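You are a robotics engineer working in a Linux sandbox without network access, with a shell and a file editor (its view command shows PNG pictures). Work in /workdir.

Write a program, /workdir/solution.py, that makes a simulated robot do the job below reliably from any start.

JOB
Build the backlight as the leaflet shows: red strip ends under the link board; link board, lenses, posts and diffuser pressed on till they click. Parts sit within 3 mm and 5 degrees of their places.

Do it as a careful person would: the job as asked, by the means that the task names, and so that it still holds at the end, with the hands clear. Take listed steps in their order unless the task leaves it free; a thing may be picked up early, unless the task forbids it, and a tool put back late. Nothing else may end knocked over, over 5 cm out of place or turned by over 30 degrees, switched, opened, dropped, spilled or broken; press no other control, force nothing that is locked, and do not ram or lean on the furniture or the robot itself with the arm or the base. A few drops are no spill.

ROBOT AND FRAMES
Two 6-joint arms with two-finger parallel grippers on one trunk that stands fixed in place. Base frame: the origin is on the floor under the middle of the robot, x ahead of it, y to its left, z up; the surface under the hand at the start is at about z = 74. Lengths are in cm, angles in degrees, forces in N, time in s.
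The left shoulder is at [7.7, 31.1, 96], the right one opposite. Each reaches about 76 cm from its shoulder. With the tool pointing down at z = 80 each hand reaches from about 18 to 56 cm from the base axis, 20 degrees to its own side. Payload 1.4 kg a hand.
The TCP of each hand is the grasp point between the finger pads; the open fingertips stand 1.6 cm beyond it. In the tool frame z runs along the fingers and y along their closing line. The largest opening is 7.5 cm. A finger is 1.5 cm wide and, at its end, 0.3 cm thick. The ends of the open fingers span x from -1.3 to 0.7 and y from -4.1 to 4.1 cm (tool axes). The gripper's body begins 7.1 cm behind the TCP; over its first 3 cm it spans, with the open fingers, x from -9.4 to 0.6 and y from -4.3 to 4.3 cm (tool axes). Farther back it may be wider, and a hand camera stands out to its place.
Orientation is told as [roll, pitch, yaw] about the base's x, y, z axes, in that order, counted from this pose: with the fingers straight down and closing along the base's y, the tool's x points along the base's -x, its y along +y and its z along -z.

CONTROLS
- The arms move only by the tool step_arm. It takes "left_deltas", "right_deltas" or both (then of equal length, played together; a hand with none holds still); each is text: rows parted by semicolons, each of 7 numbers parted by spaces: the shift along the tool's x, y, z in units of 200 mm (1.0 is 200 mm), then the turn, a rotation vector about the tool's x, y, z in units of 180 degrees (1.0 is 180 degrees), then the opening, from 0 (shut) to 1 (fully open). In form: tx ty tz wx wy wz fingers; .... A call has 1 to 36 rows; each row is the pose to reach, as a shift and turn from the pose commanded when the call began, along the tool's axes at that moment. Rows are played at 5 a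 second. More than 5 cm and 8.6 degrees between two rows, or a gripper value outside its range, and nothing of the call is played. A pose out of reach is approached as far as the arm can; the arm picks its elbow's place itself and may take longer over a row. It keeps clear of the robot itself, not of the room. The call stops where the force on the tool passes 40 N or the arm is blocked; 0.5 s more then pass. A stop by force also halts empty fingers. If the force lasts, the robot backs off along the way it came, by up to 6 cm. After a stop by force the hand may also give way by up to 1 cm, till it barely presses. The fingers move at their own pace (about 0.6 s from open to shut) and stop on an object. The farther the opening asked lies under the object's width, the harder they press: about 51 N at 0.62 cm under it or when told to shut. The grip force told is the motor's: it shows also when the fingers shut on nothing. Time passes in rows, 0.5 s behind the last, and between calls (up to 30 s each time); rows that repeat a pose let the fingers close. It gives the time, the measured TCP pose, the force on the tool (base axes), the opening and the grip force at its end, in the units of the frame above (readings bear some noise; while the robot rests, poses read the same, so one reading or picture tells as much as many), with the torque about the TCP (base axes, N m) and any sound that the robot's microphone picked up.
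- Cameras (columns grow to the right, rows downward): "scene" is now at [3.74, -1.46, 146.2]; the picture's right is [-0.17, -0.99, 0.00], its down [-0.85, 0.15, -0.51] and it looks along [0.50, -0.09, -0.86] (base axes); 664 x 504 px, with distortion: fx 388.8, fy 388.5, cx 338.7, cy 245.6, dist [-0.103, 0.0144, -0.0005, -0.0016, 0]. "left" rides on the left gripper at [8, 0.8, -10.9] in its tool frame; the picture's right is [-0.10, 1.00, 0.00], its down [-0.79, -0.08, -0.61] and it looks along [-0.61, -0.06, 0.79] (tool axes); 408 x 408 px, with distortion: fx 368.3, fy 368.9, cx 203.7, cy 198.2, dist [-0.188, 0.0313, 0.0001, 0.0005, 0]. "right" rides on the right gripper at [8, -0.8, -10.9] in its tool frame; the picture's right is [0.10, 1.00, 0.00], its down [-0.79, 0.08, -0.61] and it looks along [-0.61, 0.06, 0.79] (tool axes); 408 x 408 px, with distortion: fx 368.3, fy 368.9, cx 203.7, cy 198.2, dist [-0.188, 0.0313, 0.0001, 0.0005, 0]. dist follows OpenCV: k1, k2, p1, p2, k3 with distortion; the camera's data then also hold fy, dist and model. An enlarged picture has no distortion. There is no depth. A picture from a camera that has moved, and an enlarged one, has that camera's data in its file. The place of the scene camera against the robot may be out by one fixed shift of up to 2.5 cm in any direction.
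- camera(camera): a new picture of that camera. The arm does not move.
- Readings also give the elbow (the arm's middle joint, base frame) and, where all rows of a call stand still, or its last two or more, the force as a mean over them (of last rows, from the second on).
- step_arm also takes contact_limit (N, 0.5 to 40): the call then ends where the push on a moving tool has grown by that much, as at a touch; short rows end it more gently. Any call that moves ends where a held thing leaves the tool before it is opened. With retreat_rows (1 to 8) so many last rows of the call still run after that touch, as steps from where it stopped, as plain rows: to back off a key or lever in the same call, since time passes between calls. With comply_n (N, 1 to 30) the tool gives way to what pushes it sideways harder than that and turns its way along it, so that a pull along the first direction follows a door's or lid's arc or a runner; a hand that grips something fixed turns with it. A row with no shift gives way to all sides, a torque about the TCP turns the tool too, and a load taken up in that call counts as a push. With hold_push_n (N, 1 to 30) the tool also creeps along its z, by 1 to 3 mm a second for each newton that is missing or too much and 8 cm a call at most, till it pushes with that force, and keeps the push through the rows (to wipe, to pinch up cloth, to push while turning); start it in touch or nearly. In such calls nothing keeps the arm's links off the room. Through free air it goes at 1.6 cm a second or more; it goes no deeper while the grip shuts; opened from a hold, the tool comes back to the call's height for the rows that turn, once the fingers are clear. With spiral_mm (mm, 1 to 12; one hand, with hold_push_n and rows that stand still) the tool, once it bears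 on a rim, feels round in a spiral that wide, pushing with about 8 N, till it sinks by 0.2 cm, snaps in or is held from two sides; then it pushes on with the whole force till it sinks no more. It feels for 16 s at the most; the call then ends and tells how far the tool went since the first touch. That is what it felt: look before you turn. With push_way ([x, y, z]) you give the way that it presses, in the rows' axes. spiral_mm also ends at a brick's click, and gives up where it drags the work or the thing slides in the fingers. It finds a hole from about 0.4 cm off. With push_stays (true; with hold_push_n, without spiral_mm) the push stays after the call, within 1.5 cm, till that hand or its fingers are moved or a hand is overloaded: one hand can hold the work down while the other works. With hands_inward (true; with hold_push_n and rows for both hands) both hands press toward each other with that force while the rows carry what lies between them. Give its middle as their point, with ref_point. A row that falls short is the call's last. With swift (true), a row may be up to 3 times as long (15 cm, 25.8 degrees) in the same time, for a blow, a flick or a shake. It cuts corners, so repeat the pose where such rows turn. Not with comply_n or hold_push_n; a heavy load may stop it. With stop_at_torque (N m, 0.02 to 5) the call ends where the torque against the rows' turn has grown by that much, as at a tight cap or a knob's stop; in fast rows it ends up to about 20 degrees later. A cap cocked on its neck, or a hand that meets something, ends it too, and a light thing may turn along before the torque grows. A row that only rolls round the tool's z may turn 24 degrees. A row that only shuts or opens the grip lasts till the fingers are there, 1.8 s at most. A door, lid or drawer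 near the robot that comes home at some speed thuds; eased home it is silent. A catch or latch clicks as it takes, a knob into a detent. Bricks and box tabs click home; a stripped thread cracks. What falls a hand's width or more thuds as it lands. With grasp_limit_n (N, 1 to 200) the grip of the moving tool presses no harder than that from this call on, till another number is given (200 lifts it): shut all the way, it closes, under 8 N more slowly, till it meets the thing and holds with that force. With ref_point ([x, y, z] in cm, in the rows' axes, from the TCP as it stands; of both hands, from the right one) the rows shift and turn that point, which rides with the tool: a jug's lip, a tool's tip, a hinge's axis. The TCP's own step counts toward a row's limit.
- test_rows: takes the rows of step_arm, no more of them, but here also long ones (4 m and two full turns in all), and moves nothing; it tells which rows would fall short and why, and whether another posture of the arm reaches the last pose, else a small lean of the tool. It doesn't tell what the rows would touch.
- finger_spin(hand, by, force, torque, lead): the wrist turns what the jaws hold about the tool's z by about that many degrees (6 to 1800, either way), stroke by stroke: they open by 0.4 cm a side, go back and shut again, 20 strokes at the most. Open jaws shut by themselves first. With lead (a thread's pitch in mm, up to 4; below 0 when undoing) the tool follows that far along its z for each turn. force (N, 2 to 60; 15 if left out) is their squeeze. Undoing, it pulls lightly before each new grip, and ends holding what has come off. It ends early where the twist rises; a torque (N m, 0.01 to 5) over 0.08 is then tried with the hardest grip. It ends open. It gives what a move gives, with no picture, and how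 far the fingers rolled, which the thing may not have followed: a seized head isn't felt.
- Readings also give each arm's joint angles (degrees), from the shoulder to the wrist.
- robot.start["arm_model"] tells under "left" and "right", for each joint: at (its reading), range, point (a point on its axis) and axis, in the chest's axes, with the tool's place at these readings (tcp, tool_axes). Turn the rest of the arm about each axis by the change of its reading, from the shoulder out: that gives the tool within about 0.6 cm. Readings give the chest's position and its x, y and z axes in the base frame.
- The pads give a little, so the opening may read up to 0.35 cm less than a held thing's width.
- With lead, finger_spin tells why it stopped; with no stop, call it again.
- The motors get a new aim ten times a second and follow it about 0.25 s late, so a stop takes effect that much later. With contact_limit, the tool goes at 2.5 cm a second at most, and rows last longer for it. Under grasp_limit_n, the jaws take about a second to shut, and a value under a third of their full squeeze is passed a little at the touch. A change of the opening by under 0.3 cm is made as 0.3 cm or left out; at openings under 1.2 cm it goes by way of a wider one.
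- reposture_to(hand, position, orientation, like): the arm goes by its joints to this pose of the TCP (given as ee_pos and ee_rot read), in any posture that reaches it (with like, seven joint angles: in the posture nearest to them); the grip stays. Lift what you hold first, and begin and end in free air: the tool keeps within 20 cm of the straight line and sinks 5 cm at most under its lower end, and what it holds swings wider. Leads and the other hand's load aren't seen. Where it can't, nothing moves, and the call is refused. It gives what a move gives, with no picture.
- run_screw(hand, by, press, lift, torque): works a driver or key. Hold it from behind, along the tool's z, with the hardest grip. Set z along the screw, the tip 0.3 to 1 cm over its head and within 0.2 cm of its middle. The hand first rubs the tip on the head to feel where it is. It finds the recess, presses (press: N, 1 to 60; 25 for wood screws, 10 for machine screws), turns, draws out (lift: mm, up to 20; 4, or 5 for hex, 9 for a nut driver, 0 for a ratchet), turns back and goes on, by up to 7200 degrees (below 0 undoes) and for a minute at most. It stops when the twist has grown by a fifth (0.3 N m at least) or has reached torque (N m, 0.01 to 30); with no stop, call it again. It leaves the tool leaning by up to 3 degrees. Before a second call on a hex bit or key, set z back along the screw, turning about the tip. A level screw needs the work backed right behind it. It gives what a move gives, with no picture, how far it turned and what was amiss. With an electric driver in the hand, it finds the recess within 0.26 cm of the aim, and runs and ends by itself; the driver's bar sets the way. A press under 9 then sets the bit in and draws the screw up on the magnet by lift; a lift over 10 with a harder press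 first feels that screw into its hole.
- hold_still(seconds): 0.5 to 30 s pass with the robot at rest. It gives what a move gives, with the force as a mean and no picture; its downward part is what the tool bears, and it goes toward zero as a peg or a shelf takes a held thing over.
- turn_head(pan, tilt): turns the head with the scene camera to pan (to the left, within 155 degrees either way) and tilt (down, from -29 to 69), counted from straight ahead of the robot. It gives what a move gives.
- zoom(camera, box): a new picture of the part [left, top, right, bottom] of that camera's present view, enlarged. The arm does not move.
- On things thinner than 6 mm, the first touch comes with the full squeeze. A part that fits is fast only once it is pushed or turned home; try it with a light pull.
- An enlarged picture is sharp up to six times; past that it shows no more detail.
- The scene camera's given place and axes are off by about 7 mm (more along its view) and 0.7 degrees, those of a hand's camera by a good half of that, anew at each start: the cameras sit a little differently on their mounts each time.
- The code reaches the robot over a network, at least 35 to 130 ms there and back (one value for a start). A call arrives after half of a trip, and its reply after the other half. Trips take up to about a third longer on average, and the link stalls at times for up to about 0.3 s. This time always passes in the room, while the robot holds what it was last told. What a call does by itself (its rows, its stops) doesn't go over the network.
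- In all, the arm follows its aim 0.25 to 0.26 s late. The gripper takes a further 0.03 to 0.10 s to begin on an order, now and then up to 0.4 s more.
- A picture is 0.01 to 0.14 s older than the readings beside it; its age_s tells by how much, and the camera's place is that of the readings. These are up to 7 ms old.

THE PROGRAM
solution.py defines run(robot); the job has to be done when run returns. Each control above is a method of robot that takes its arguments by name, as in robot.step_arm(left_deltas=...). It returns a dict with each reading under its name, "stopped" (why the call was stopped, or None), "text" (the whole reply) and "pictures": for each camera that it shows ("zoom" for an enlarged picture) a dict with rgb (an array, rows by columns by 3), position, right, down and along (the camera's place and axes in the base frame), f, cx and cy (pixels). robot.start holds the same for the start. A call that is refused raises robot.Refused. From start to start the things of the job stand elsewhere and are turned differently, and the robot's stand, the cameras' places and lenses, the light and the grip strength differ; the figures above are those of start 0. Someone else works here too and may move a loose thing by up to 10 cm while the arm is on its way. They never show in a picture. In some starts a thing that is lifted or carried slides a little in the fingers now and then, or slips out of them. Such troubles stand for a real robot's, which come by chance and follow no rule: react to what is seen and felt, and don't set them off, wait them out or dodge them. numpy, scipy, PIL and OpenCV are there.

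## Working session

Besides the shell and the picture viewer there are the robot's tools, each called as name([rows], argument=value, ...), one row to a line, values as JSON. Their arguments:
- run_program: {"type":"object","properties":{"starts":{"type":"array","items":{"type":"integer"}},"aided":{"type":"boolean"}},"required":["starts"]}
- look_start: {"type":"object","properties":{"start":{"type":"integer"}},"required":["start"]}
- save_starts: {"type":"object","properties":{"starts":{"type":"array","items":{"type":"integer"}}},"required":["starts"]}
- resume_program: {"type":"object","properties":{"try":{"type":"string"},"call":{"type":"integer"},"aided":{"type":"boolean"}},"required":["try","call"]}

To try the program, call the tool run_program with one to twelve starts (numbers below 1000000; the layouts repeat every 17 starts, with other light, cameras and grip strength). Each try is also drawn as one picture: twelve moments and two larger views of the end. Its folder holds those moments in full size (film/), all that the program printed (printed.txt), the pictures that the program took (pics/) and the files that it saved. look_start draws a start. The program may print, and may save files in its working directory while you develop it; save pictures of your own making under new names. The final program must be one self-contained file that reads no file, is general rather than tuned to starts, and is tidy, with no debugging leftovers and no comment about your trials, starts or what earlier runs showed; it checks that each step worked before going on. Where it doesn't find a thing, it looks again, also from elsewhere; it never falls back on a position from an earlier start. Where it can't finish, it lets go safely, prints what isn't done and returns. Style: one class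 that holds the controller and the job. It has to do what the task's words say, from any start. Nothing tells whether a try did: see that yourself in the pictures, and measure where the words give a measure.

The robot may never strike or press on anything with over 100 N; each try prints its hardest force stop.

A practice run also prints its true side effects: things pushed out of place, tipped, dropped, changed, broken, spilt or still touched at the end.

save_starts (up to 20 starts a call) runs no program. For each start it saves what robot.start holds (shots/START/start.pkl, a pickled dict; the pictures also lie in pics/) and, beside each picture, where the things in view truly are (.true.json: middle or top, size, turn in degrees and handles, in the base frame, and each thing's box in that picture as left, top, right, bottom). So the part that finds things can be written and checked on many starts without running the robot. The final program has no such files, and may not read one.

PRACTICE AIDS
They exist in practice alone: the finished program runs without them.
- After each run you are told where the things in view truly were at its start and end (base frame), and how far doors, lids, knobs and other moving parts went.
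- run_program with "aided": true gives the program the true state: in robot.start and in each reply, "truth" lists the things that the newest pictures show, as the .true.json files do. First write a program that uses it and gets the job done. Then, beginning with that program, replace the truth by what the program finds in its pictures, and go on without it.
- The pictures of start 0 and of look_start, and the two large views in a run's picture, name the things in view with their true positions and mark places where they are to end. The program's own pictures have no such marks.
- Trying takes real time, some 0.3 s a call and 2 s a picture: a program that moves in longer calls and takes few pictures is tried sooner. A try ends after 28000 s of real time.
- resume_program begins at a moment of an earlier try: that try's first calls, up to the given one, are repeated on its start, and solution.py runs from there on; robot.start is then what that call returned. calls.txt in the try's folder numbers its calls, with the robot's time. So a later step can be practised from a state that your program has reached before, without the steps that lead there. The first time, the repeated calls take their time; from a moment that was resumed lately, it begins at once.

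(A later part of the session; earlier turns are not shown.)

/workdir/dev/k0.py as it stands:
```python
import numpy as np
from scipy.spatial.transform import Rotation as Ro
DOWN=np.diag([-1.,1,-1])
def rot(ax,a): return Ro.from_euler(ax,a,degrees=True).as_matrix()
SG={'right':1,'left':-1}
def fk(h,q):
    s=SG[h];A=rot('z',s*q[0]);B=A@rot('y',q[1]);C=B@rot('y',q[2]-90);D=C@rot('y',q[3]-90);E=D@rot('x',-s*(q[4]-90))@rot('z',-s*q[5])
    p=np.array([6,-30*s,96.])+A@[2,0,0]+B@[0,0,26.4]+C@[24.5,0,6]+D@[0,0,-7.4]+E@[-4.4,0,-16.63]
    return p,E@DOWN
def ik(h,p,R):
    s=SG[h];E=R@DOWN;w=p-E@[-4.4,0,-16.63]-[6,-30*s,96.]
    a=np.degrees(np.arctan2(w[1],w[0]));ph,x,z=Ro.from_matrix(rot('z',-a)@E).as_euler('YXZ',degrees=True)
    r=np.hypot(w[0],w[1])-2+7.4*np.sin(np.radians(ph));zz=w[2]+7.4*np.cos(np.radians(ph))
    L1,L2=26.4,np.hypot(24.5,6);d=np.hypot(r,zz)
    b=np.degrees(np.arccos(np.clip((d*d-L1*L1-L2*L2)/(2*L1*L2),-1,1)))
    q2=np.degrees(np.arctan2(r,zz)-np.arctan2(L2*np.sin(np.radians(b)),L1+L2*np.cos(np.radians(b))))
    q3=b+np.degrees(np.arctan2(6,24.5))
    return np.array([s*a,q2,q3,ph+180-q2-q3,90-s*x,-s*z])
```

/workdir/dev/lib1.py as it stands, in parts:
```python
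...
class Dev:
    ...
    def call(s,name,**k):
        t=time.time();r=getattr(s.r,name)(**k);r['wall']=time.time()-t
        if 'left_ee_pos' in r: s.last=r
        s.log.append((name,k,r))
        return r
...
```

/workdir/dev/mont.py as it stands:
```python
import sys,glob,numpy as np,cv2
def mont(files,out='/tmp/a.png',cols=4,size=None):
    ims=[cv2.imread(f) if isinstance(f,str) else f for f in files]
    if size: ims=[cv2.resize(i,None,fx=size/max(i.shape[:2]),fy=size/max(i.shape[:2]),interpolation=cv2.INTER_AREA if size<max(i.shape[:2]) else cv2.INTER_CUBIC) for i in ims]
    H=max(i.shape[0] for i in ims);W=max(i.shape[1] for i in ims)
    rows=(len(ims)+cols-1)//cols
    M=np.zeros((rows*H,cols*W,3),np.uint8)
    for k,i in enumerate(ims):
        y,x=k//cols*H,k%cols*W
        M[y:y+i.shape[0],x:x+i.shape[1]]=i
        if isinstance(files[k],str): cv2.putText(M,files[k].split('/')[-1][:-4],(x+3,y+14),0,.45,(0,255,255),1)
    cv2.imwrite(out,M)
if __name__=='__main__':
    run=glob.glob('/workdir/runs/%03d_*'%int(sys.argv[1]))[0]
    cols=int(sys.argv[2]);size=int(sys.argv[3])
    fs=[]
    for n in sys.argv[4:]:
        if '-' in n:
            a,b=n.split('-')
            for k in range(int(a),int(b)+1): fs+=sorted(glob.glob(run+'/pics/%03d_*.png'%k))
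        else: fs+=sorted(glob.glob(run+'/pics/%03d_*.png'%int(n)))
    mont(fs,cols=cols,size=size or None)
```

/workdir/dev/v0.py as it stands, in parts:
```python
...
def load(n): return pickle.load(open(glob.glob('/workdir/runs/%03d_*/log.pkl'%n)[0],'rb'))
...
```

run_program(starts=[1,2,7,8,12,16], aided=true)

```text
start 1: the program crashed; ended at 6 s after 9 calls; force stops 0; side effects: none; picture: runs/007_start1/film.png
truly, at the start (base frame, cm): backlight pan middle [45.2, -3.9, 75.6], turned -17.0 degrees; light strip middle [26.1, 5.5, 75.0], turned -85.0 degrees; light strip middle [21.7, 22.2, 74.4], turned -91.0 degrees; link board middle [38.6, 20.2, 74.8], turned -178.0 degrees; frosted lens middle [39.7, 45.3, 74.5], turned -127.0 degrees; frosted lens middle [58.2, 42.4, 74.5], turned -2.0 degrees; frosted lens middle [45.2, 11.1, 74.5], turned -94.0 degrees; frosted lens middle [37.1, 11.7, 74.5], turned 3.0 degrees; frosted lens middle [58.8, 12.5, 74.5], turned 85.0 degrees; frosted lens middle [65.1, 31.2, 74.5], turned 143.0 degrees; frosted lens middle [66.2, 26.7, 74.5], turned 110.0 degrees; frosted lens middle [32.3, 12.0, 74.5], turned -155.0 degrees; support post middle [61.5, 26.3, 74.6], turned 52.0 degrees; support post middle [37.5, 27.3, 74.6], turned -104.0 degrees; support post middle [60.3, 18.3, 74.6], turned 42.0 degrees; framed diffuser middle [50.0, -42.8, 75.0], turned 93.0 degrees
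truly, at the end (base frame, cm): backlight pan middle [45.2, -3.9, 75.6], turned -17.0 degrees; light strip middle [26.1, 5.5, 75.0], turned -85.0 degrees; light strip middle [21.7, 22.2, 74.4], turned -91.0 degrees; link board middle [38.6, 20.2, 74.8], turned -178.0 degrees; frosted lens middle [39.7, 45.3, 74.5], turned -127.0 degrees; frosted lens middle [58.2, 42.4, 74.5], turned -2.0 degrees; frosted lens middle [45.2, 11.1, 74.5], turned -94.0 degrees; frosted lens middle [37.1, 11.7, 74.5], turned 3.0 degrees; frosted lens middle [58.8, 12.5, 74.5], turned 85.0 degrees; frosted lens middle [65.1, 31.2, 74.5], turned 143.0 degrees; frosted lens middle [66.2, 26.7, 74.5], turned 110.0 degrees; frosted lens middle [32.3, 12.0, 74.5], turned -155.0 degrees; support post middle [61.5, 26.3, 74.6], turned 52.0 degrees; support post middle [37.5, 27.3, 74.6], turned -104.0 degrees; support post middle [60.3, 18.3, 74.6], turned 42.0 degrees; framed diffuser middle [50.0, -42.8, 75.0], turned 93.0 degrees
Traceback (most recent call last):
  File "solution.py", line 81, in run
    b=pan['box'];d.call('zoom',camera='scene',box=[b[0]-10,b[1]-10,b[2]+10,b[3]+10])
      ~~~^^^^^^^
KeyError: 'box'

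start 2: the program crashed; ended at 5 s after 9 calls; force stops 0; side effects: none; picture: runs/007_start2/film.png
truly, at the start (base frame, cm): backlight pan middle [42.7, -14.2, 75.6], turned -95.0 degrees; light strip middle [25.1, -6.6, 74.4], turned 103.0 degrees; light strip middle [29.1, 30.5, 75.6], turned -81.0 degrees; link board middle [70.6, 16.6, 74.5], turned 96.0 degrees; frosted lens middle [54.6, 12.8, 75.1], turned -127.0 degrees; frosted lens middle [21.1, 15.7, 74.5], turned -80.0 degrees; frosted lens middle [53.6, 3.3, 74.5], turned 176.0 degrees; frosted lens middle [60.4, 17.8, 74.5], turned 51.0 degrees; frosted lens middle [37.5, 15.8, 74.5], turned 113.0 degrees; frosted lens middle [49.9, 3.7, 74.5], turned -6.0 degrees; frosted lens middle [67.1, 24.4, 74.5], turned -153.0 degrees; frosted lens middle [65.5, 36.7, 74.5], turned 152.0 degrees; support post middle [31.9, 6.1, 74.6], turned -52.0 degrees; support post middle [35.7, 40.9, 74.6], turned 113.0 degrees; support post middle [52.6, 39.4, 74.6], turned -73.0 degrees; framed diffuser middle [45.6, -53.3, 75.0], turned 152.0 degrees
truly, at the end (base frame, cm): backlight pan middle [42.7, -14.2, 75.6], turned -95.0 degrees; light strip middle [25.1, -6.6, 74.4], turned 103.0 degrees; light strip middle [29.1, 30.5, 75.6], turned -81.0 degrees; link board middle [70.6, 16.6, 74.5], turned 96.0 degrees; frosted lens middle [54.6, 12.8, 75.1], turned -127.0 degrees; frosted lens middle [21.1, 15.7, 74.5], turned -80.0 degrees; frosted lens middle [53.6, 3.3, 74.5], turned 176.0 degrees; frosted lens middle [60.4, 17.8, 74.5], turned 51.0 degrees; frosted lens middle [37.5, 15.8, 74.5], turned 113.0 degrees; frosted lens middle [49.9, 3.7, 74.5], turned -6.0 degrees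; frosted lens middle [67.1, 24.4, 74.5], turned -153.0 degrees; frosted lens middle [65.5, 36.7, 74.5], turned 152.0 degrees; support post middle [31.9, 6.1, 74.6], turned -52.0 degrees; support post middle [35.7, 40.9, 74.6], turned 113.0 degrees; support post middle [52.6, 39.4, 74.6], turned -73.0 degrees; framed diffuser middle [45.6, -53.3, 75.0], turned 152.0 degrees
Traceback (most recent call last):
  File "solution.py", line 81, in run
    b=pan['box'];d.call('zoom',camera='scene',box=[b[0]-10,b[1]-10,b[2]+10,b[3]+10])
      ~~~^^^^^^^
KeyError: 'box'

start 7: the program crashed; ended at 7 s after 9 calls; force stops 0; side effects: none; picture: runs/007_start7/film.png
truly, at the start (base frame, cm): backlight pan middle [46.8, -10.6, 75.6], turned -80.0 degrees; light strip middle [25.3, 31.0, 74.9], turned 99.0 degrees; light strip middle [32.0, 24.3, 75.6], turned -97.0 degrees; link board middle [45.7, 26.9, 75.1], turned 23.0 degrees; frosted lens middle [58.4, 7.1, 74.5], turned 75.0 degrees; frosted lens middle [46.2, 17.9, 75.1], turned 36.0 degrees; frosted lens middle [55.8, 44.2, 74.5], turned 122.0 degrees; frosted lens middle [28.8, -9.2, 74.5], turned 160.0 degrees; frosted lens middle [46.3, 36.5, 74.5], turned 113.0 degrees; frosted lens middle [40.4, 38.3, 74.5], turned -176.0 degrees; frosted lens middle [71.1, 19.4, 74.5], turned -155.0 degrees; frosted lens middle [32.8, 5.2, 74.5], turned 167.0 degrees; support post middle [38.0, 18.9, 75.2], turned -94.0 degrees; support post middle [25.9, 0.1, 74.6], turned 11.0 degrees; support post middle [62.2, 32.7, 74.6], turned -83.0 degrees; framed diffuser middle [47.4, -45.3, 75.0], turned 85.0 degrees
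truly, at the end (base frame, cm): backlight pan middle [46.8, -10.6, 75.6], turned -80.0 degrees; light strip middle [25.3, 31.0, 74.9], turned 99.0 degrees; light strip middle [32.0, 24.3, 75.6], turned -97.0 degrees; link board middle [45.7, 26.9, 75.1], turned 23.0 degrees; frosted lens middle [58.4, 7.1, 74.5], turned 75.0 degrees; frosted lens middle [46.2, 17.9, 75.1], turned 36.0 degrees; frosted lens middle [55.8, 44.2, 74.5], turned 122.0 degrees; frosted lens middle [28.8, -9.2, 74.5], turned 160.0 degrees; frosted lens middle [46.3, 36.5, 74.5], turned 113.0 degrees; frosted lens middle [40.4, 38.3, 74.5], turned -176.0 degrees; frosted lens middle [71.1, 19.4, 74.5], turned -155.0 degrees; frosted lens middle [32.8, 5.2, 74.5], turned 167.0 degrees; support post middle [38.0, 18.9, 75.2], turned -94.0 degrees; support post middle [25.9, 0.1, 74.6], turned 11.0 degrees; support post middle [62.2, 32.7, 74.6], turned -83.0 degrees; framed diffuser middle [47.4, -45.3, 75.0], turned 85.0 degrees
Traceback (most recent call last):
  File "solution.py", line 81, in run
    b=pan['box'];d.call('zoom',camera='scene',box=[b[0]-10,b[1]-10,b[2]+10,b[3]+10])
      ~~~^^^^^^^
KeyError: 'box'

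start 8: the program crashed; ended at 5 s after 9 calls; force stops 0; side effects: none; picture: runs/007_start8/film.png
truly, at the start (base frame, cm): backlight pan middle [46.5, -20.1, 75.6], turned 5.0 degrees; light strip middle [29.3, 15.8, 75.4], turned -91.0 degrees; light strip middle [23.8, 16.3, 74.9], turned -94.0 degrees; link board middle [51.0, 6.8, 75.1], turned 18.0 degrees; frosted lens middle [41.3, 19.7, 74.9], turned 10.0 degrees; frosted lens middle [49.0, 18.2, 75.1], turned 86.0 degrees; frosted lens middle [23.2, -16.4, 74.5], turned -60.0 degrees; frosted lens middle [49.4, 29.9, 74.5], turned -95.0 degrees; frosted lens middle [55.2, 18.1, 75.1], turned -116.0 degrees; frosted lens middle [35.4, 29.6, 74.5], turned -122.0 degrees; frosted lens middle [37.7, 12.8, 74.5], turned -11.0 degrees; frosted lens middle [42.1, 34.5, 74.5], turned 80.0 degrees; support post middle [57.4, 6.3, 74.7], turned 45.0 degrees; support post middle [62.9, 15.0, 74.6], turned 33.0 degrees; support post middle [68.1, 24.4, 74.6], turned -31.0 degrees; framed diffuser middle [53.1, -54.3, 75.0], turned -110.0 degrees
truly, at the end (base frame, cm): backlight pan middle [46.5, -20.1, 75.6], turned 5.0 degrees; light strip middle [29.3, 15.8, 75.4], turned -91.0 degrees; light strip middle [23.8, 16.3, 74.9], turned -94.0 degrees; link board middle [51.0, 6.8, 75.1], turned 18.0 degrees; frosted lens middle [41.3, 19.7, 74.9], turned 10.0 degrees; frosted lens middle [49.0, 18.2, 75.1], turned 86.0 degrees; frosted lens middle [23.2, -16.4, 74.5], turned -60.0 degrees; frosted lens middle [49.4, 29.9, 74.5], turned -95.0 degrees; frosted lens middle [55.2, 18.1, 75.1], turned -116.0 degrees; frosted lens middle [35.4, 29.6, 74.5], turned -122.0 degrees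; frosted lens middle [37.7, 12.8, 74.5], turned -11.0 degrees; frosted lens middle [42.1, 34.5, 74.5], turned 80.0 degrees; support post middle [57.4, 6.3, 74.7], turned 45.0 degrees; support post middle [62.9, 15.0, 74.6], turned 33.0 degrees; support post middle [68.1, 24.4, 74.6], turned -31.0 degrees; framed diffuser middle [53.1, -54.3, 75.0], turned -110.0 degrees
Traceback (most recent call last):
  File "solution.py", line 81, in run
    b=pan['box'];d.call('zoom',camera='scene',box=[b[0]-10,b[1]-10,b[2]+10,b[3]+10])
      ~~~^^^^^^^
KeyError: 'box'

start 12: the program crashed; ended at 6 s after 9 calls; force stops 0; side effects: none; picture: runs/007_start12/film.png
truly, at the start (base frame, cm): backlight pan middle [45.2, -0.9, 75.6], turned -96.0 degrees; light strip middle [31.6, 30.1, 75.6], turned -80.0 degrees; light strip middle [41.9, 33.5, 74.8], turned -115.0 degrees; link board middle [61.4, 16.3, 74.9], turned 43.0 degrees; frosted lens middle [37.5, 16.3, 74.5], turned -52.0 degrees; frosted lens middle [67.4, 30.3, 74.5], turned -34.0 degrees; frosted lens middle [42.7, 49.0, 74.5], turned 154.0 degrees; frosted lens middle [29.9, 7.6, 74.5], turned -68.0 degrees; frosted lens middle [74.1, 23.6, 74.5], turned 110.0 degrees; frosted lens middle [58.6, 8.8, 74.5], turned -26.0 degrees; frosted lens middle [57.0, 53.6, 74.5], turned -9.0 degrees; support post middle [56.5, 24.4, 75.2], turned -82.0 degrees; support post middle [54.9, 43.6, 75.2], turned 23.0 degrees; support post middle [53.1, 27.2, 75.2], turned 12.0 degrees; framed diffuser middle [46.0, -37.8, 75.0], turned 170.0 degrees; strip rest middle [34.2, 30.6, 74.6], turned -80.0 degrees
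truly, at the end (base frame, cm): backlight pan middle [45.2, -0.9, 75.6], turned -96.0 degrees; light strip middle [31.6, 30.1, 75.6], turned -80.0 degrees; light strip middle [41.9, 33.5, 74.8], turned -115.0 degrees; link board middle [61.4, 16.3, 74.9], turned 43.0 degrees; frosted lens middle [37.5, 16.3, 74.5], turned -52.0 degrees; frosted lens middle [67.4, 30.3, 74.5], turned -34.0 degrees; frosted lens middle [42.7, 49.0, 74.5], turned 154.0 degrees; frosted lens middle [29.9, 7.6, 74.5], turned -68.0 degrees; frosted lens middle [74.1, 23.6, 74.5], turned 110.0 degrees; frosted lens middle [74.4, 38.8, 74.5], turned -151.0 degrees; frosted lens middle [58.6, 8.8, 74.5], turned -26.0 degrees; frosted lens middle [57.0, 53.6, 74.5], turned -9.0 degrees; support post middle [56.5, 24.4, 75.2], turned -82.0 degrees; support post middle [54.9, 43.6, 75.2], turned 23.0 degrees; support post middle [53.1, 27.2, 75.2], turned 12.0 degrees; framed diffuser middle [46.0, -37.8, 75.0], turned 170.0 degrees
Traceback (most recent call last):
  File "solution.py", line 81, in run
    b=pan['box'];d.call('zoom',camera='scene',box=[b[0]-10,b[1]-10,b[2]+10,b[3]+10])
      ~~~^^^^^^^
KeyError: 'box'

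start 16: the program crashed; ended at 5 s after 9 calls; force stops 0; side effects: none; picture: runs/007_start16/film.png
truly, at the start (base frame, cm): backlight pan middle [30.7, -21.2, 75.6], turned 158.0 degrees; light strip middle [23.0, 15.8, 75.6], turned -91.0 degrees; link board middle [28.3, 10.3, 74.5], turned -5.0 degrees; frosted lens middle [54.2, 33.8, 74.5], turned -91.0 degrees; frosted lens middle [54.7, 18.4, 74.5], turned -149.0 degrees; frosted lens middle [49.3, 18.4, 74.5], turned -145.0 degrees; frosted lens middle [39.5, 21.4, 75.1], turned -20.0 degrees; frosted lens middle [46.6, -1.2, 74.5], turned -132.0 degrees; frosted lens middle [26.0, 38.3, 74.5], turned -64.0 degrees; frosted lens middle [60.0, 17.9, 74.5], turned -35.0 degrees; frosted lens middle [23.9, 1.7, 74.5], turned 176.0 degrees; support post middle [34.7, 4.9, 75.2], turned 40.0 degrees; support post middle [54.3, 5.3, 74.6], turned 127.0 degrees; support post middle [46.4, 32.6, 74.6], turned 71.0 degrees; framed diffuser middle [31.0, -57.1, 75.0], turned -126.0 degrees; strip rest middle [20.3, 15.8, 74.6], turned -91.0 degrees
truly, at the end (base frame, cm): backlight pan middle [30.7, -21.2, 75.6], turned 158.0 degrees; light strip middle [23.0, 15.8, 75.6], turned -91.0 degrees; link board middle [28.3, 10.3, 74.5], turned -5.0 degrees; frosted lens middle [54.2, 33.8, 74.5], turned -91.0 degrees; frosted lens middle [54.7, 18.4, 74.5], turned -149.0 degrees; frosted lens middle [49.3, 18.4, 74.5], turned -145.0 degrees; frosted lens middle [39.5, 21.4, 75.1], turned -20.0 degrees; frosted lens middle [46.6, -1.2, 74.5], turned -132.0 degrees; frosted lens middle [26.0, 38.3, 74.5], turned -64.0 degrees; frosted lens middle [60.0, 17.9, 74.5], turned -35.0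 degrees; frosted lens middle [23.9, 1.7, 74.5], turned 176.0 degrees; support post middle [34.7, 4.9, 75.2], turned 40.0 degrees; support post middle [54.3, 5.3, 74.6], turned 127.0 degrees; support post middle [46.4, 32.6, 74.6], turned 71.0 degrees; framed diffuser middle [31.0, -57.1, 75.0], turned -126.0 degrees; strip rest middle [20.3, 15.8, 74.6], turned -91.0 degrees
Traceback (most recent call last):
  File "solution.py", line 81, in run
    b=pan['box'];d.call('zoom',camera='scene',box=[b[0]-10,b[1]-10,b[2]+10,b[3]+10])
      ~~~^^^^^^^
KeyError: 'box'
```

```bash
cd /workdir/dev; ls -ld --time-style=full-iso ../runs/*/log.pkl | cut -c30-; python3 - <<'E'
from v0 import *
for n in range(7,13):
    st,log=load(n);w={}
    for name,k,r in log: w.setdefault(name,[]).append(r['wall'])
    print(n,{k:(len(v),round(sum(v))) for k,v in w.items()},[r['time_s'] for _,_,r in log if 'time_s' in r][-1])
E
```

```text
8997 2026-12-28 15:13:39.767340123 +0000 ../runs/004_start0/log.pkl
0487 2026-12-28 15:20:20.643354775 +0000 ../runs/005_start0/log.pkl
4960 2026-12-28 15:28:59.635709403 +0000 ../runs/006_start0/log.pklTraceback (most recent call last):
  File "<stdin>", line 3, in <module>
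  File "/workdir/dev/v0.py", line 6, in load
    def load(n): return pickle.load(open(glob.glob('/workdir/runs/%03d_*/log.pkl'%n)[0],'rb'))
                                         ~~~~~~~~~~~~~~~~~~~~~~~~~~~~~~~~~~~~~~~~~~~^^^
IndexError: list index out of range
```

```bash
cd /workdir/dev; python3 - <<'E'
s=open('e4.py').read()
s=s.replace("b=pan['box'];d.call('zoom',camera='scene',box=[b[0]-10,b[1]-10,b[2]+10,b[3]+10])","v=c-P['position'];u=P['f']*(v@P['right'])/(v@P['along'])+P['cx'];w=P['f']*(v@P['down'])/(v@P['along'])+P['cy'];d.call('zoom',camera='scene',box=[int(u-105),int(w-80),int(u+105),int(w+80)])")
open('e4.py','w').write(s)
s=open('v0.py').read()
s=s.replace("def load(n): return pickle.load(open(glob.glob('/workdir/runs/%03d_*/log.pkl'%n)[0],'rb'))","def load(n,s='*'): return pickle.load(open(glob.glob('/workdir/runs/%03d_start%s/log.pkl'%(n,s))[0],'rb'))")
open('v0.py','w').write(s)
s=open('mont.py').read()
s=s.replace("run=glob.glob('/workdir/runs/%03d_*'%int(sys.argv[1]))[0]","a=(sys.argv[1]+':*').split(':');run=glob.glob('/workdir/runs/%03d_start%s'%(int(a[0]),a[1]))[0]")
open('mont.py','w').write(s)
E
cat k0.py lib1.py e4.py > ../solution.py
```

```text
(no output)
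```

run_program(starts=[1,7,8,12,16], aided=true)

```text
start 1: the program ran to its end; ended at 53 s after 49 calls; force stops 0; side effects: none; picture: runs/008_start1/film.png
truly, at the start (base frame, cm): backlight pan middle [45.2, -3.9, 75.6], turned -17.0 degrees; light strip middle [26.1, 5.5, 75.0], turned -85.0 degrees; light strip middle [21.7, 22.2, 74.4], turned -91.0 degrees; link board middle [38.6, 20.2, 74.8], turned -178.0 degrees; frosted lens middle [39.7, 45.3, 74.5], turned -127.0 degrees; frosted lens middle [58.2, 42.4, 74.5], turned -2.0 degrees; frosted lens middle [45.2, 11.1, 74.5], turned -94.0 degrees; frosted lens middle [37.1, 11.7, 74.5], turned 3.0 degrees; frosted lens middle [58.8, 12.5, 74.5], turned 85.0 degrees; frosted lens middle [65.1, 31.2, 74.5], turned 143.0 degrees; frosted lens middle [66.2, 26.7, 74.5], turned 110.0 degrees; frosted lens middle [32.3, 12.0, 74.5], turned -155.0 degrees; support post middle [61.5, 26.3, 74.6], turned 52.0 degrees; support post middle [37.5, 27.3, 74.6], turned -104.0 degrees; support post middle [60.3, 18.3, 74.6], turned 42.0 degrees; framed diffuser middle [50.0, -42.8, 75.0], turned 93.0 degrees
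truly, at the end (base frame, cm): backlight pan middle [45.2, -3.9, 75.6], turned -17.0 degrees; light strip middle [26.1, 5.5, 75.0], turned -85.0 degrees; light strip middle [21.7, 22.2, 74.4], turned -91.0 degrees; link board middle [38.6, 20.2, 74.8], turned -178.0 degrees; frosted lens middle [39.7, 45.3, 74.5], turned -127.0 degrees; frosted lens middle [58.2, 42.4, 74.5], turned -2.0 degrees; frosted lens middle [45.2, 11.1, 74.5], turned -94.0 degrees; frosted lens middle [37.1, 11.7, 74.5], turned 3.0 degrees; frosted lens middle [58.8, 12.5, 74.5], turned 85.0 degrees; frosted lens middle [65.1, 31.2, 74.5], turned 143.0 degrees; frosted lens middle [66.2, 26.7, 74.5], turned 110.0 degrees; frosted lens middle [32.3, 12.0, 74.5], turned -155.0 degrees; support post middle [61.5, 26.3, 74.6], turned 52.0 degrees; support post middle [37.5, 27.3, 74.6], turned -104.0 degrees; support post middle [60.3, 18.3, 74.6], turned 42.0 degrees; framed diffuser middle [50.0, -42.8, 75.0], turned 93.0 degrees

start 7: the program ran to its end; ended at 54 s after 51 calls; force stops 0; side effects: none; picture: runs/008_start7/film.png
truly, at the start (base frame, cm): backlight pan middle [46.8, -10.6, 75.6], turned -80.0 degrees; light strip middle [25.3, 31.0, 74.9], turned 99.0 degrees; light strip middle [32.0, 24.3, 75.6], turned -97.0 degrees; link board middle [45.7, 26.9, 75.1], turned 23.0 degrees; frosted lens middle [58.4, 7.1, 74.5], turned 75.0 degrees; frosted lens middle [46.2, 17.9, 75.1], turned 36.0 degrees; frosted lens middle [55.8, 44.2, 74.5], turned 122.0 degrees; frosted lens middle [28.8, -9.2, 74.5], turned 160.0 degrees; frosted lens middle [46.3, 36.5, 74.5], turned 113.0 degrees; frosted lens middle [40.4, 38.3, 74.5], turned -176.0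 degrees; frosted lens middle [71.1, 19.4, 74.5], turned -155.0 degrees; frosted lens middle [32.8, 5.2, 74.5], turned 167.0 degrees; support post middle [38.0, 18.9, 75.2], turned -94.0 degrees; support post middle [25.9, 0.1, 74.6], turned 11.0 degrees; support post middle [62.2, 32.7, 74.6], turned -83.0 degrees; framed diffuser middle [47.4, -45.3, 75.0], turned 85.0 degrees
truly, at the end (base frame, cm): backlight pan middle [46.8, -10.6, 75.6], turned -80.0 degrees; light strip middle [25.3, 31.0, 74.9], turned 99.0 degrees; light strip middle [32.0, 24.3, 75.6], turned -97.0 degrees; link board middle [45.7, 26.9, 75.1], turned 23.0 degrees; frosted lens middle [58.4, 7.1, 74.5], turned 75.0 degrees; frosted lens middle [46.2, 17.9, 75.1], turned 36.0 degrees; frosted lens middle [28.8, -9.2, 74.5], turned 160.0 degrees; frosted lens middle [46.3, 36.5, 74.5], turned 113.0 degrees; frosted lens middle [40.4, 38.3, 74.5], turned -176.0 degrees; frosted lens middle [71.1, 19.4, 74.5], turned -155.0 degrees; frosted lens middle [32.8, 5.2, 74.5], turned 167.0 degrees; support post middle [38.0, 18.9, 75.2], turned -94.0 degrees; support post middle [25.9, 0.1, 74.6], turned 11.0 degrees; support post middle [62.2, 32.7, 74.6], turned -83.0 degrees; framed diffuser middle [47.4, -45.3, 75.0], turned 85.0 degrees; parts board middle [45.4, 20.5, 74.3], turned -94.0 degrees

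start 8: the program ran to its end; ended at 54 s after 51 calls; force stops 0; side effects: none; picture: runs/008_start8/film.png
truly, at the start (base frame, cm): backlight pan middle [46.5, -20.1, 75.6], turned 5.0 degrees; light strip middle [29.3, 15.8, 75.4], turned -91.0 degrees; light strip middle [23.8, 16.3, 74.9], turned -94.0 degrees; link board middle [51.0, 6.8, 75.1], turned 18.0 degrees; frosted lens middle [41.3, 19.7, 74.9], turned 10.0 degrees; frosted lens middle [49.0, 18.2, 75.1], turned 86.0 degrees; frosted lens middle [23.2, -16.4, 74.5], turned -60.0 degrees; frosted lens middle [49.4, 29.9, 74.5], turned -95.0 degrees; frosted lens middle [55.2, 18.1, 75.1], turned -116.0 degrees; frosted lens middle [35.4, 29.6, 74.5], turned -122.0 degrees; frosted lens middle [37.7, 12.8, 74.5], turned -11.0 degrees; frosted lens middle [42.1, 34.5, 74.5], turned 80.0 degrees; support post middle [57.4, 6.3, 74.7], turned 45.0 degrees; support post middle [62.9, 15.0, 74.6], turned 33.0 degrees; support post middle [68.1, 24.4, 74.6], turned -31.0 degrees; framed diffuser middle [53.1, -54.3, 75.0], turned -110.0 degrees
truly, at the end (base frame, cm): backlight pan middle [46.5, -20.1, 75.6], turned 5.0 degrees; light strip middle [29.3, 15.8, 75.4], turned -91.0 degrees; light strip middle [23.8, 16.3, 74.9], turned -94.0 degrees; link board middle [51.0, 6.8, 75.1], turned 18.0 degrees; frosted lens middle [41.3, 19.7, 74.9], turned 10.0 degrees; frosted lens middle [49.0, 18.2, 75.1], turned 86.0 degrees; frosted lens middle [23.2, -16.4, 74.5], turned -60.0 degrees; frosted lens middle [49.4, 29.9, 74.5], turned -95.0 degrees; frosted lens middle [55.2, 18.1, 75.1], turned -116.0 degrees; frosted lens middle [35.4, 29.6, 74.5], turned -122.0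 degrees; frosted lens middle [37.7, 12.8, 74.5], turned -11.0 degrees; support post middle [57.4, 6.3, 74.7], turned 45.0 degrees; support post middle [62.9, 15.0, 74.6], turned 33.0 degrees; support post middle [68.1, 24.4, 74.6], turned -31.0 degrees; framed diffuser middle [53.1, -54.3, 75.0], turned -110.0 degrees; strip rest middle [30.0, 11.0, 74.6], turned -90.0 degrees

start 12: the program ran to its end; ended at 52 s after 49 calls; force stops 0; side effects: none; picture: runs/008_start12/film.png
truly, at the start (base frame, cm): backlight pan middle [45.2, -0.9, 75.6], turned -96.0 degrees; light strip middle [31.6, 30.1, 75.6], turned -80.0 degrees; light strip middle [41.9, 33.5, 74.8], turned -115.0 degrees; link board middle [61.4, 16.3, 74.9], turned 43.0 degrees; frosted lens middle [37.5, 16.3, 74.5], turned -52.0 degrees; frosted lens middle [67.4, 30.3, 74.5], turned -34.0 degrees; frosted lens middle [42.7, 49.0, 74.5], turned 154.0 degrees; frosted lens middle [29.9, 7.6, 74.5], turned -68.0 degrees; frosted lens middle [74.1, 23.6, 74.5], turned 110.0 degrees; frosted lens middle [58.6, 8.8, 74.5], turned -26.0 degrees; frosted lens middle [57.0, 53.6, 74.5], turned -9.0 degrees; support post middle [56.5, 24.4, 75.2], turned -82.0 degrees; support post middle [54.9, 43.6, 75.2], turned 23.0 degrees; support post middle [53.1, 27.2, 75.2], turned 12.0 degrees; framed diffuser middle [46.0, -37.8, 75.0], turned 170.0 degrees; strip rest middle [34.2, 30.6, 74.6], turned -80.0 degrees
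truly, at the end (base frame, cm): backlight pan middle [39.2, -8.5, 75.6], turned -97.0 degrees; light strip middle [31.6, 30.1, 75.6], turned -80.0 degrees; light strip middle [41.9, 33.5, 74.8], turned -115.0 degrees; link board middle [61.4, 16.3, 74.9], turned 43.0 degrees; frosted lens middle [37.5, 16.3, 74.5], turned -52.0 degrees; frosted lens middle [29.9, 7.6, 74.5], turned -68.0 degrees; frosted lens middle [58.6, 8.8, 74.5], turned -26.0 degrees; support post middle [56.5, 24.4, 75.2], turned -82.0 degrees; support post middle [54.9, 43.6, 75.2], turned 23.0 degrees; support post middle [53.1, 27.2, 75.2], turned 12.0 degrees; framed diffuser middle [46.0, -37.8, 75.0], turned 170.0 degrees; strip rest middle [34.2, 30.6, 74.6], turned -80.0 degrees; parts board middle [51.8, 31.1, 74.3], turned -88.0 degrees

start 16: the program ran to its end; ended at 42 s after 41 calls; force stops 0; side effects: none; picture: runs/008_start16/film.png
truly, at the start (base frame, cm): backlight pan middle [30.7, -21.2, 75.6], turned 158.0 degrees; light strip middle [23.0, 15.8, 75.6], turned -91.0 degrees; link board middle [28.3, 10.3, 74.5], turned -5.0 degrees; frosted lens middle [54.2, 33.8, 74.5], turned -91.0 degrees; frosted lens middle [54.7, 18.4, 74.5], turned -149.0 degrees; frosted lens middle [49.3, 18.4, 74.5], turned -145.0 degrees; frosted lens middle [39.5, 21.4, 75.1], turned -20.0 degrees; frosted lens middle [46.6, -1.2, 74.5], turned -132.0 degrees; frosted lens middle [26.0, 38.3, 74.5], turned -64.0 degrees; frosted lens middle [60.0, 17.9, 74.5], turned -35.0 degrees; frosted lens middle [23.9, 1.7, 74.5], turned 176.0 degrees; support post middle [34.7, 4.9, 75.2], turned 40.0 degrees; support post middle [54.3, 5.3, 74.6], turned 127.0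 degrees; support post middle [46.4, 32.6, 74.6], turned 71.0 degrees; framed diffuser middle [31.0, -57.1, 75.0], turned -126.0 degrees; strip rest middle [20.3, 15.8, 74.6], turned -91.0 degrees
truly, at the end (base frame, cm): backlight pan middle [30.7, -21.2, 75.6], turned 158.0 degrees; light strip middle [23.0, 15.8, 75.6], turned -91.0 degrees; link board middle [28.3, 10.3, 74.5], turned -5.0 degrees; frosted lens middle [54.2, 33.8, 74.5], turned -91.0 degrees; frosted lens middle [54.7, 18.4, 74.5], turned -149.0 degrees; frosted lens middle [49.3, 18.4, 74.5], turned -145.0 degrees; frosted lens middle [39.5, 21.4, 75.1], turned -20.0 degrees; frosted lens middle [46.6, -1.2, 74.5], turned -132.0 degrees; frosted lens middle [26.0, 38.3, 74.5], turned -64.0 degrees; frosted lens middle [60.0, 17.9, 74.5], turned -35.0 degrees; frosted lens middle [23.9, 1.7, 74.5], turned 176.0 degrees; support post middle [34.7, 4.9, 75.2], turned 40.0 degrees; support post middle [54.3, 5.3, 74.6], turned 127.0 degrees; support post middle [46.4, 32.6, 74.6], turned 71.0 degrees; framed diffuser middle [31.0, -57.1, 75.0], turned -126.0 degrees; parts carton middle [73.5, 31.0, 76.5], turned -84.0 degrees
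```

```bash
cd /workdir/dev; ls -ld --time-style=full-iso ../runs/008*/log.pkl | cut -c30-; python3 - <<'E'
from v0 import *
for n in [1,7,8,12,16]:
    st,log=load(8,n);w={}
    for name,k,r in log: w.setdefault(name,[]).append(r['wall'])
    print(n,{k:(len(v),round(sum(v))) for k,v in w.items()},[r['time_s'] for _,_,r in log if 'time_s' in r][-1])
E
```

```text
0409 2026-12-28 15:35:23.571387776 +0000 ../runs/008_start1/log.pkl
0192 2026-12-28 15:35:01.959386986 +0000 ../runs/008_start12/log.pkl
1638 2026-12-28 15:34:41.103386224 +0000 ../runs/008_start16/log.pkl
7160 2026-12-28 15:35:04.435387077 +0000 ../runs/008_start7/log.pkl
6520 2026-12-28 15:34:59.443386894 +0000 ../runs/008_start8/log.pkl
1 {'step_arm': (22, 87), 'turn_head': (1, 2), 'camera': (20, 22), 'zoom': (6, 6)} 53.2
7 {'step_arm': (23, 95), 'turn_head': (1, 2), 'camera': (21, 22), 'zoom': (6, 6)} 53.8
8 {'step_arm': (23, 91), 'turn_head': (1, 2), 'camera': (21, 22), 'zoom': (6, 6)} 53.4
12 {'step_arm': (22, 93), 'turn_head': (1, 2), 'camera': (20, 21), 'zoom': (6, 6)} 51.9
16 {'step_arm': (18, 78), 'turn_head': (1, 2), 'camera': (16, 16), 'zoom': (6, 6)} 41.7
```

```bash
cd /workdir; ls runs/008_start7/pics | grep png | tr '\n' ' '; python3 dev/mont.py 8:7 3 600 4-10; cp /tmp/a.png /tmp/b.png;  python3 dev/mont.py 8:7 6 300 11-60
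```

```text
000_left.png 000_right.png 000_scene.png 005_scene.png 006_zoom.png 007_zoom.png 008_zoom.png 009_zoom.png 010_zoom.png 011_zoom.png 013_right.png 016_right.png 018_right.png 020_right.png 023_right.png 025_right.png 027_right.png 030_right.png 032_right.png 036_left.png 038_left.png 040_left.png 043_left.png 045_left.png 047_left.png 050_left.png 052_left.png 054_left.png 056_left.png 059_left.png 
```

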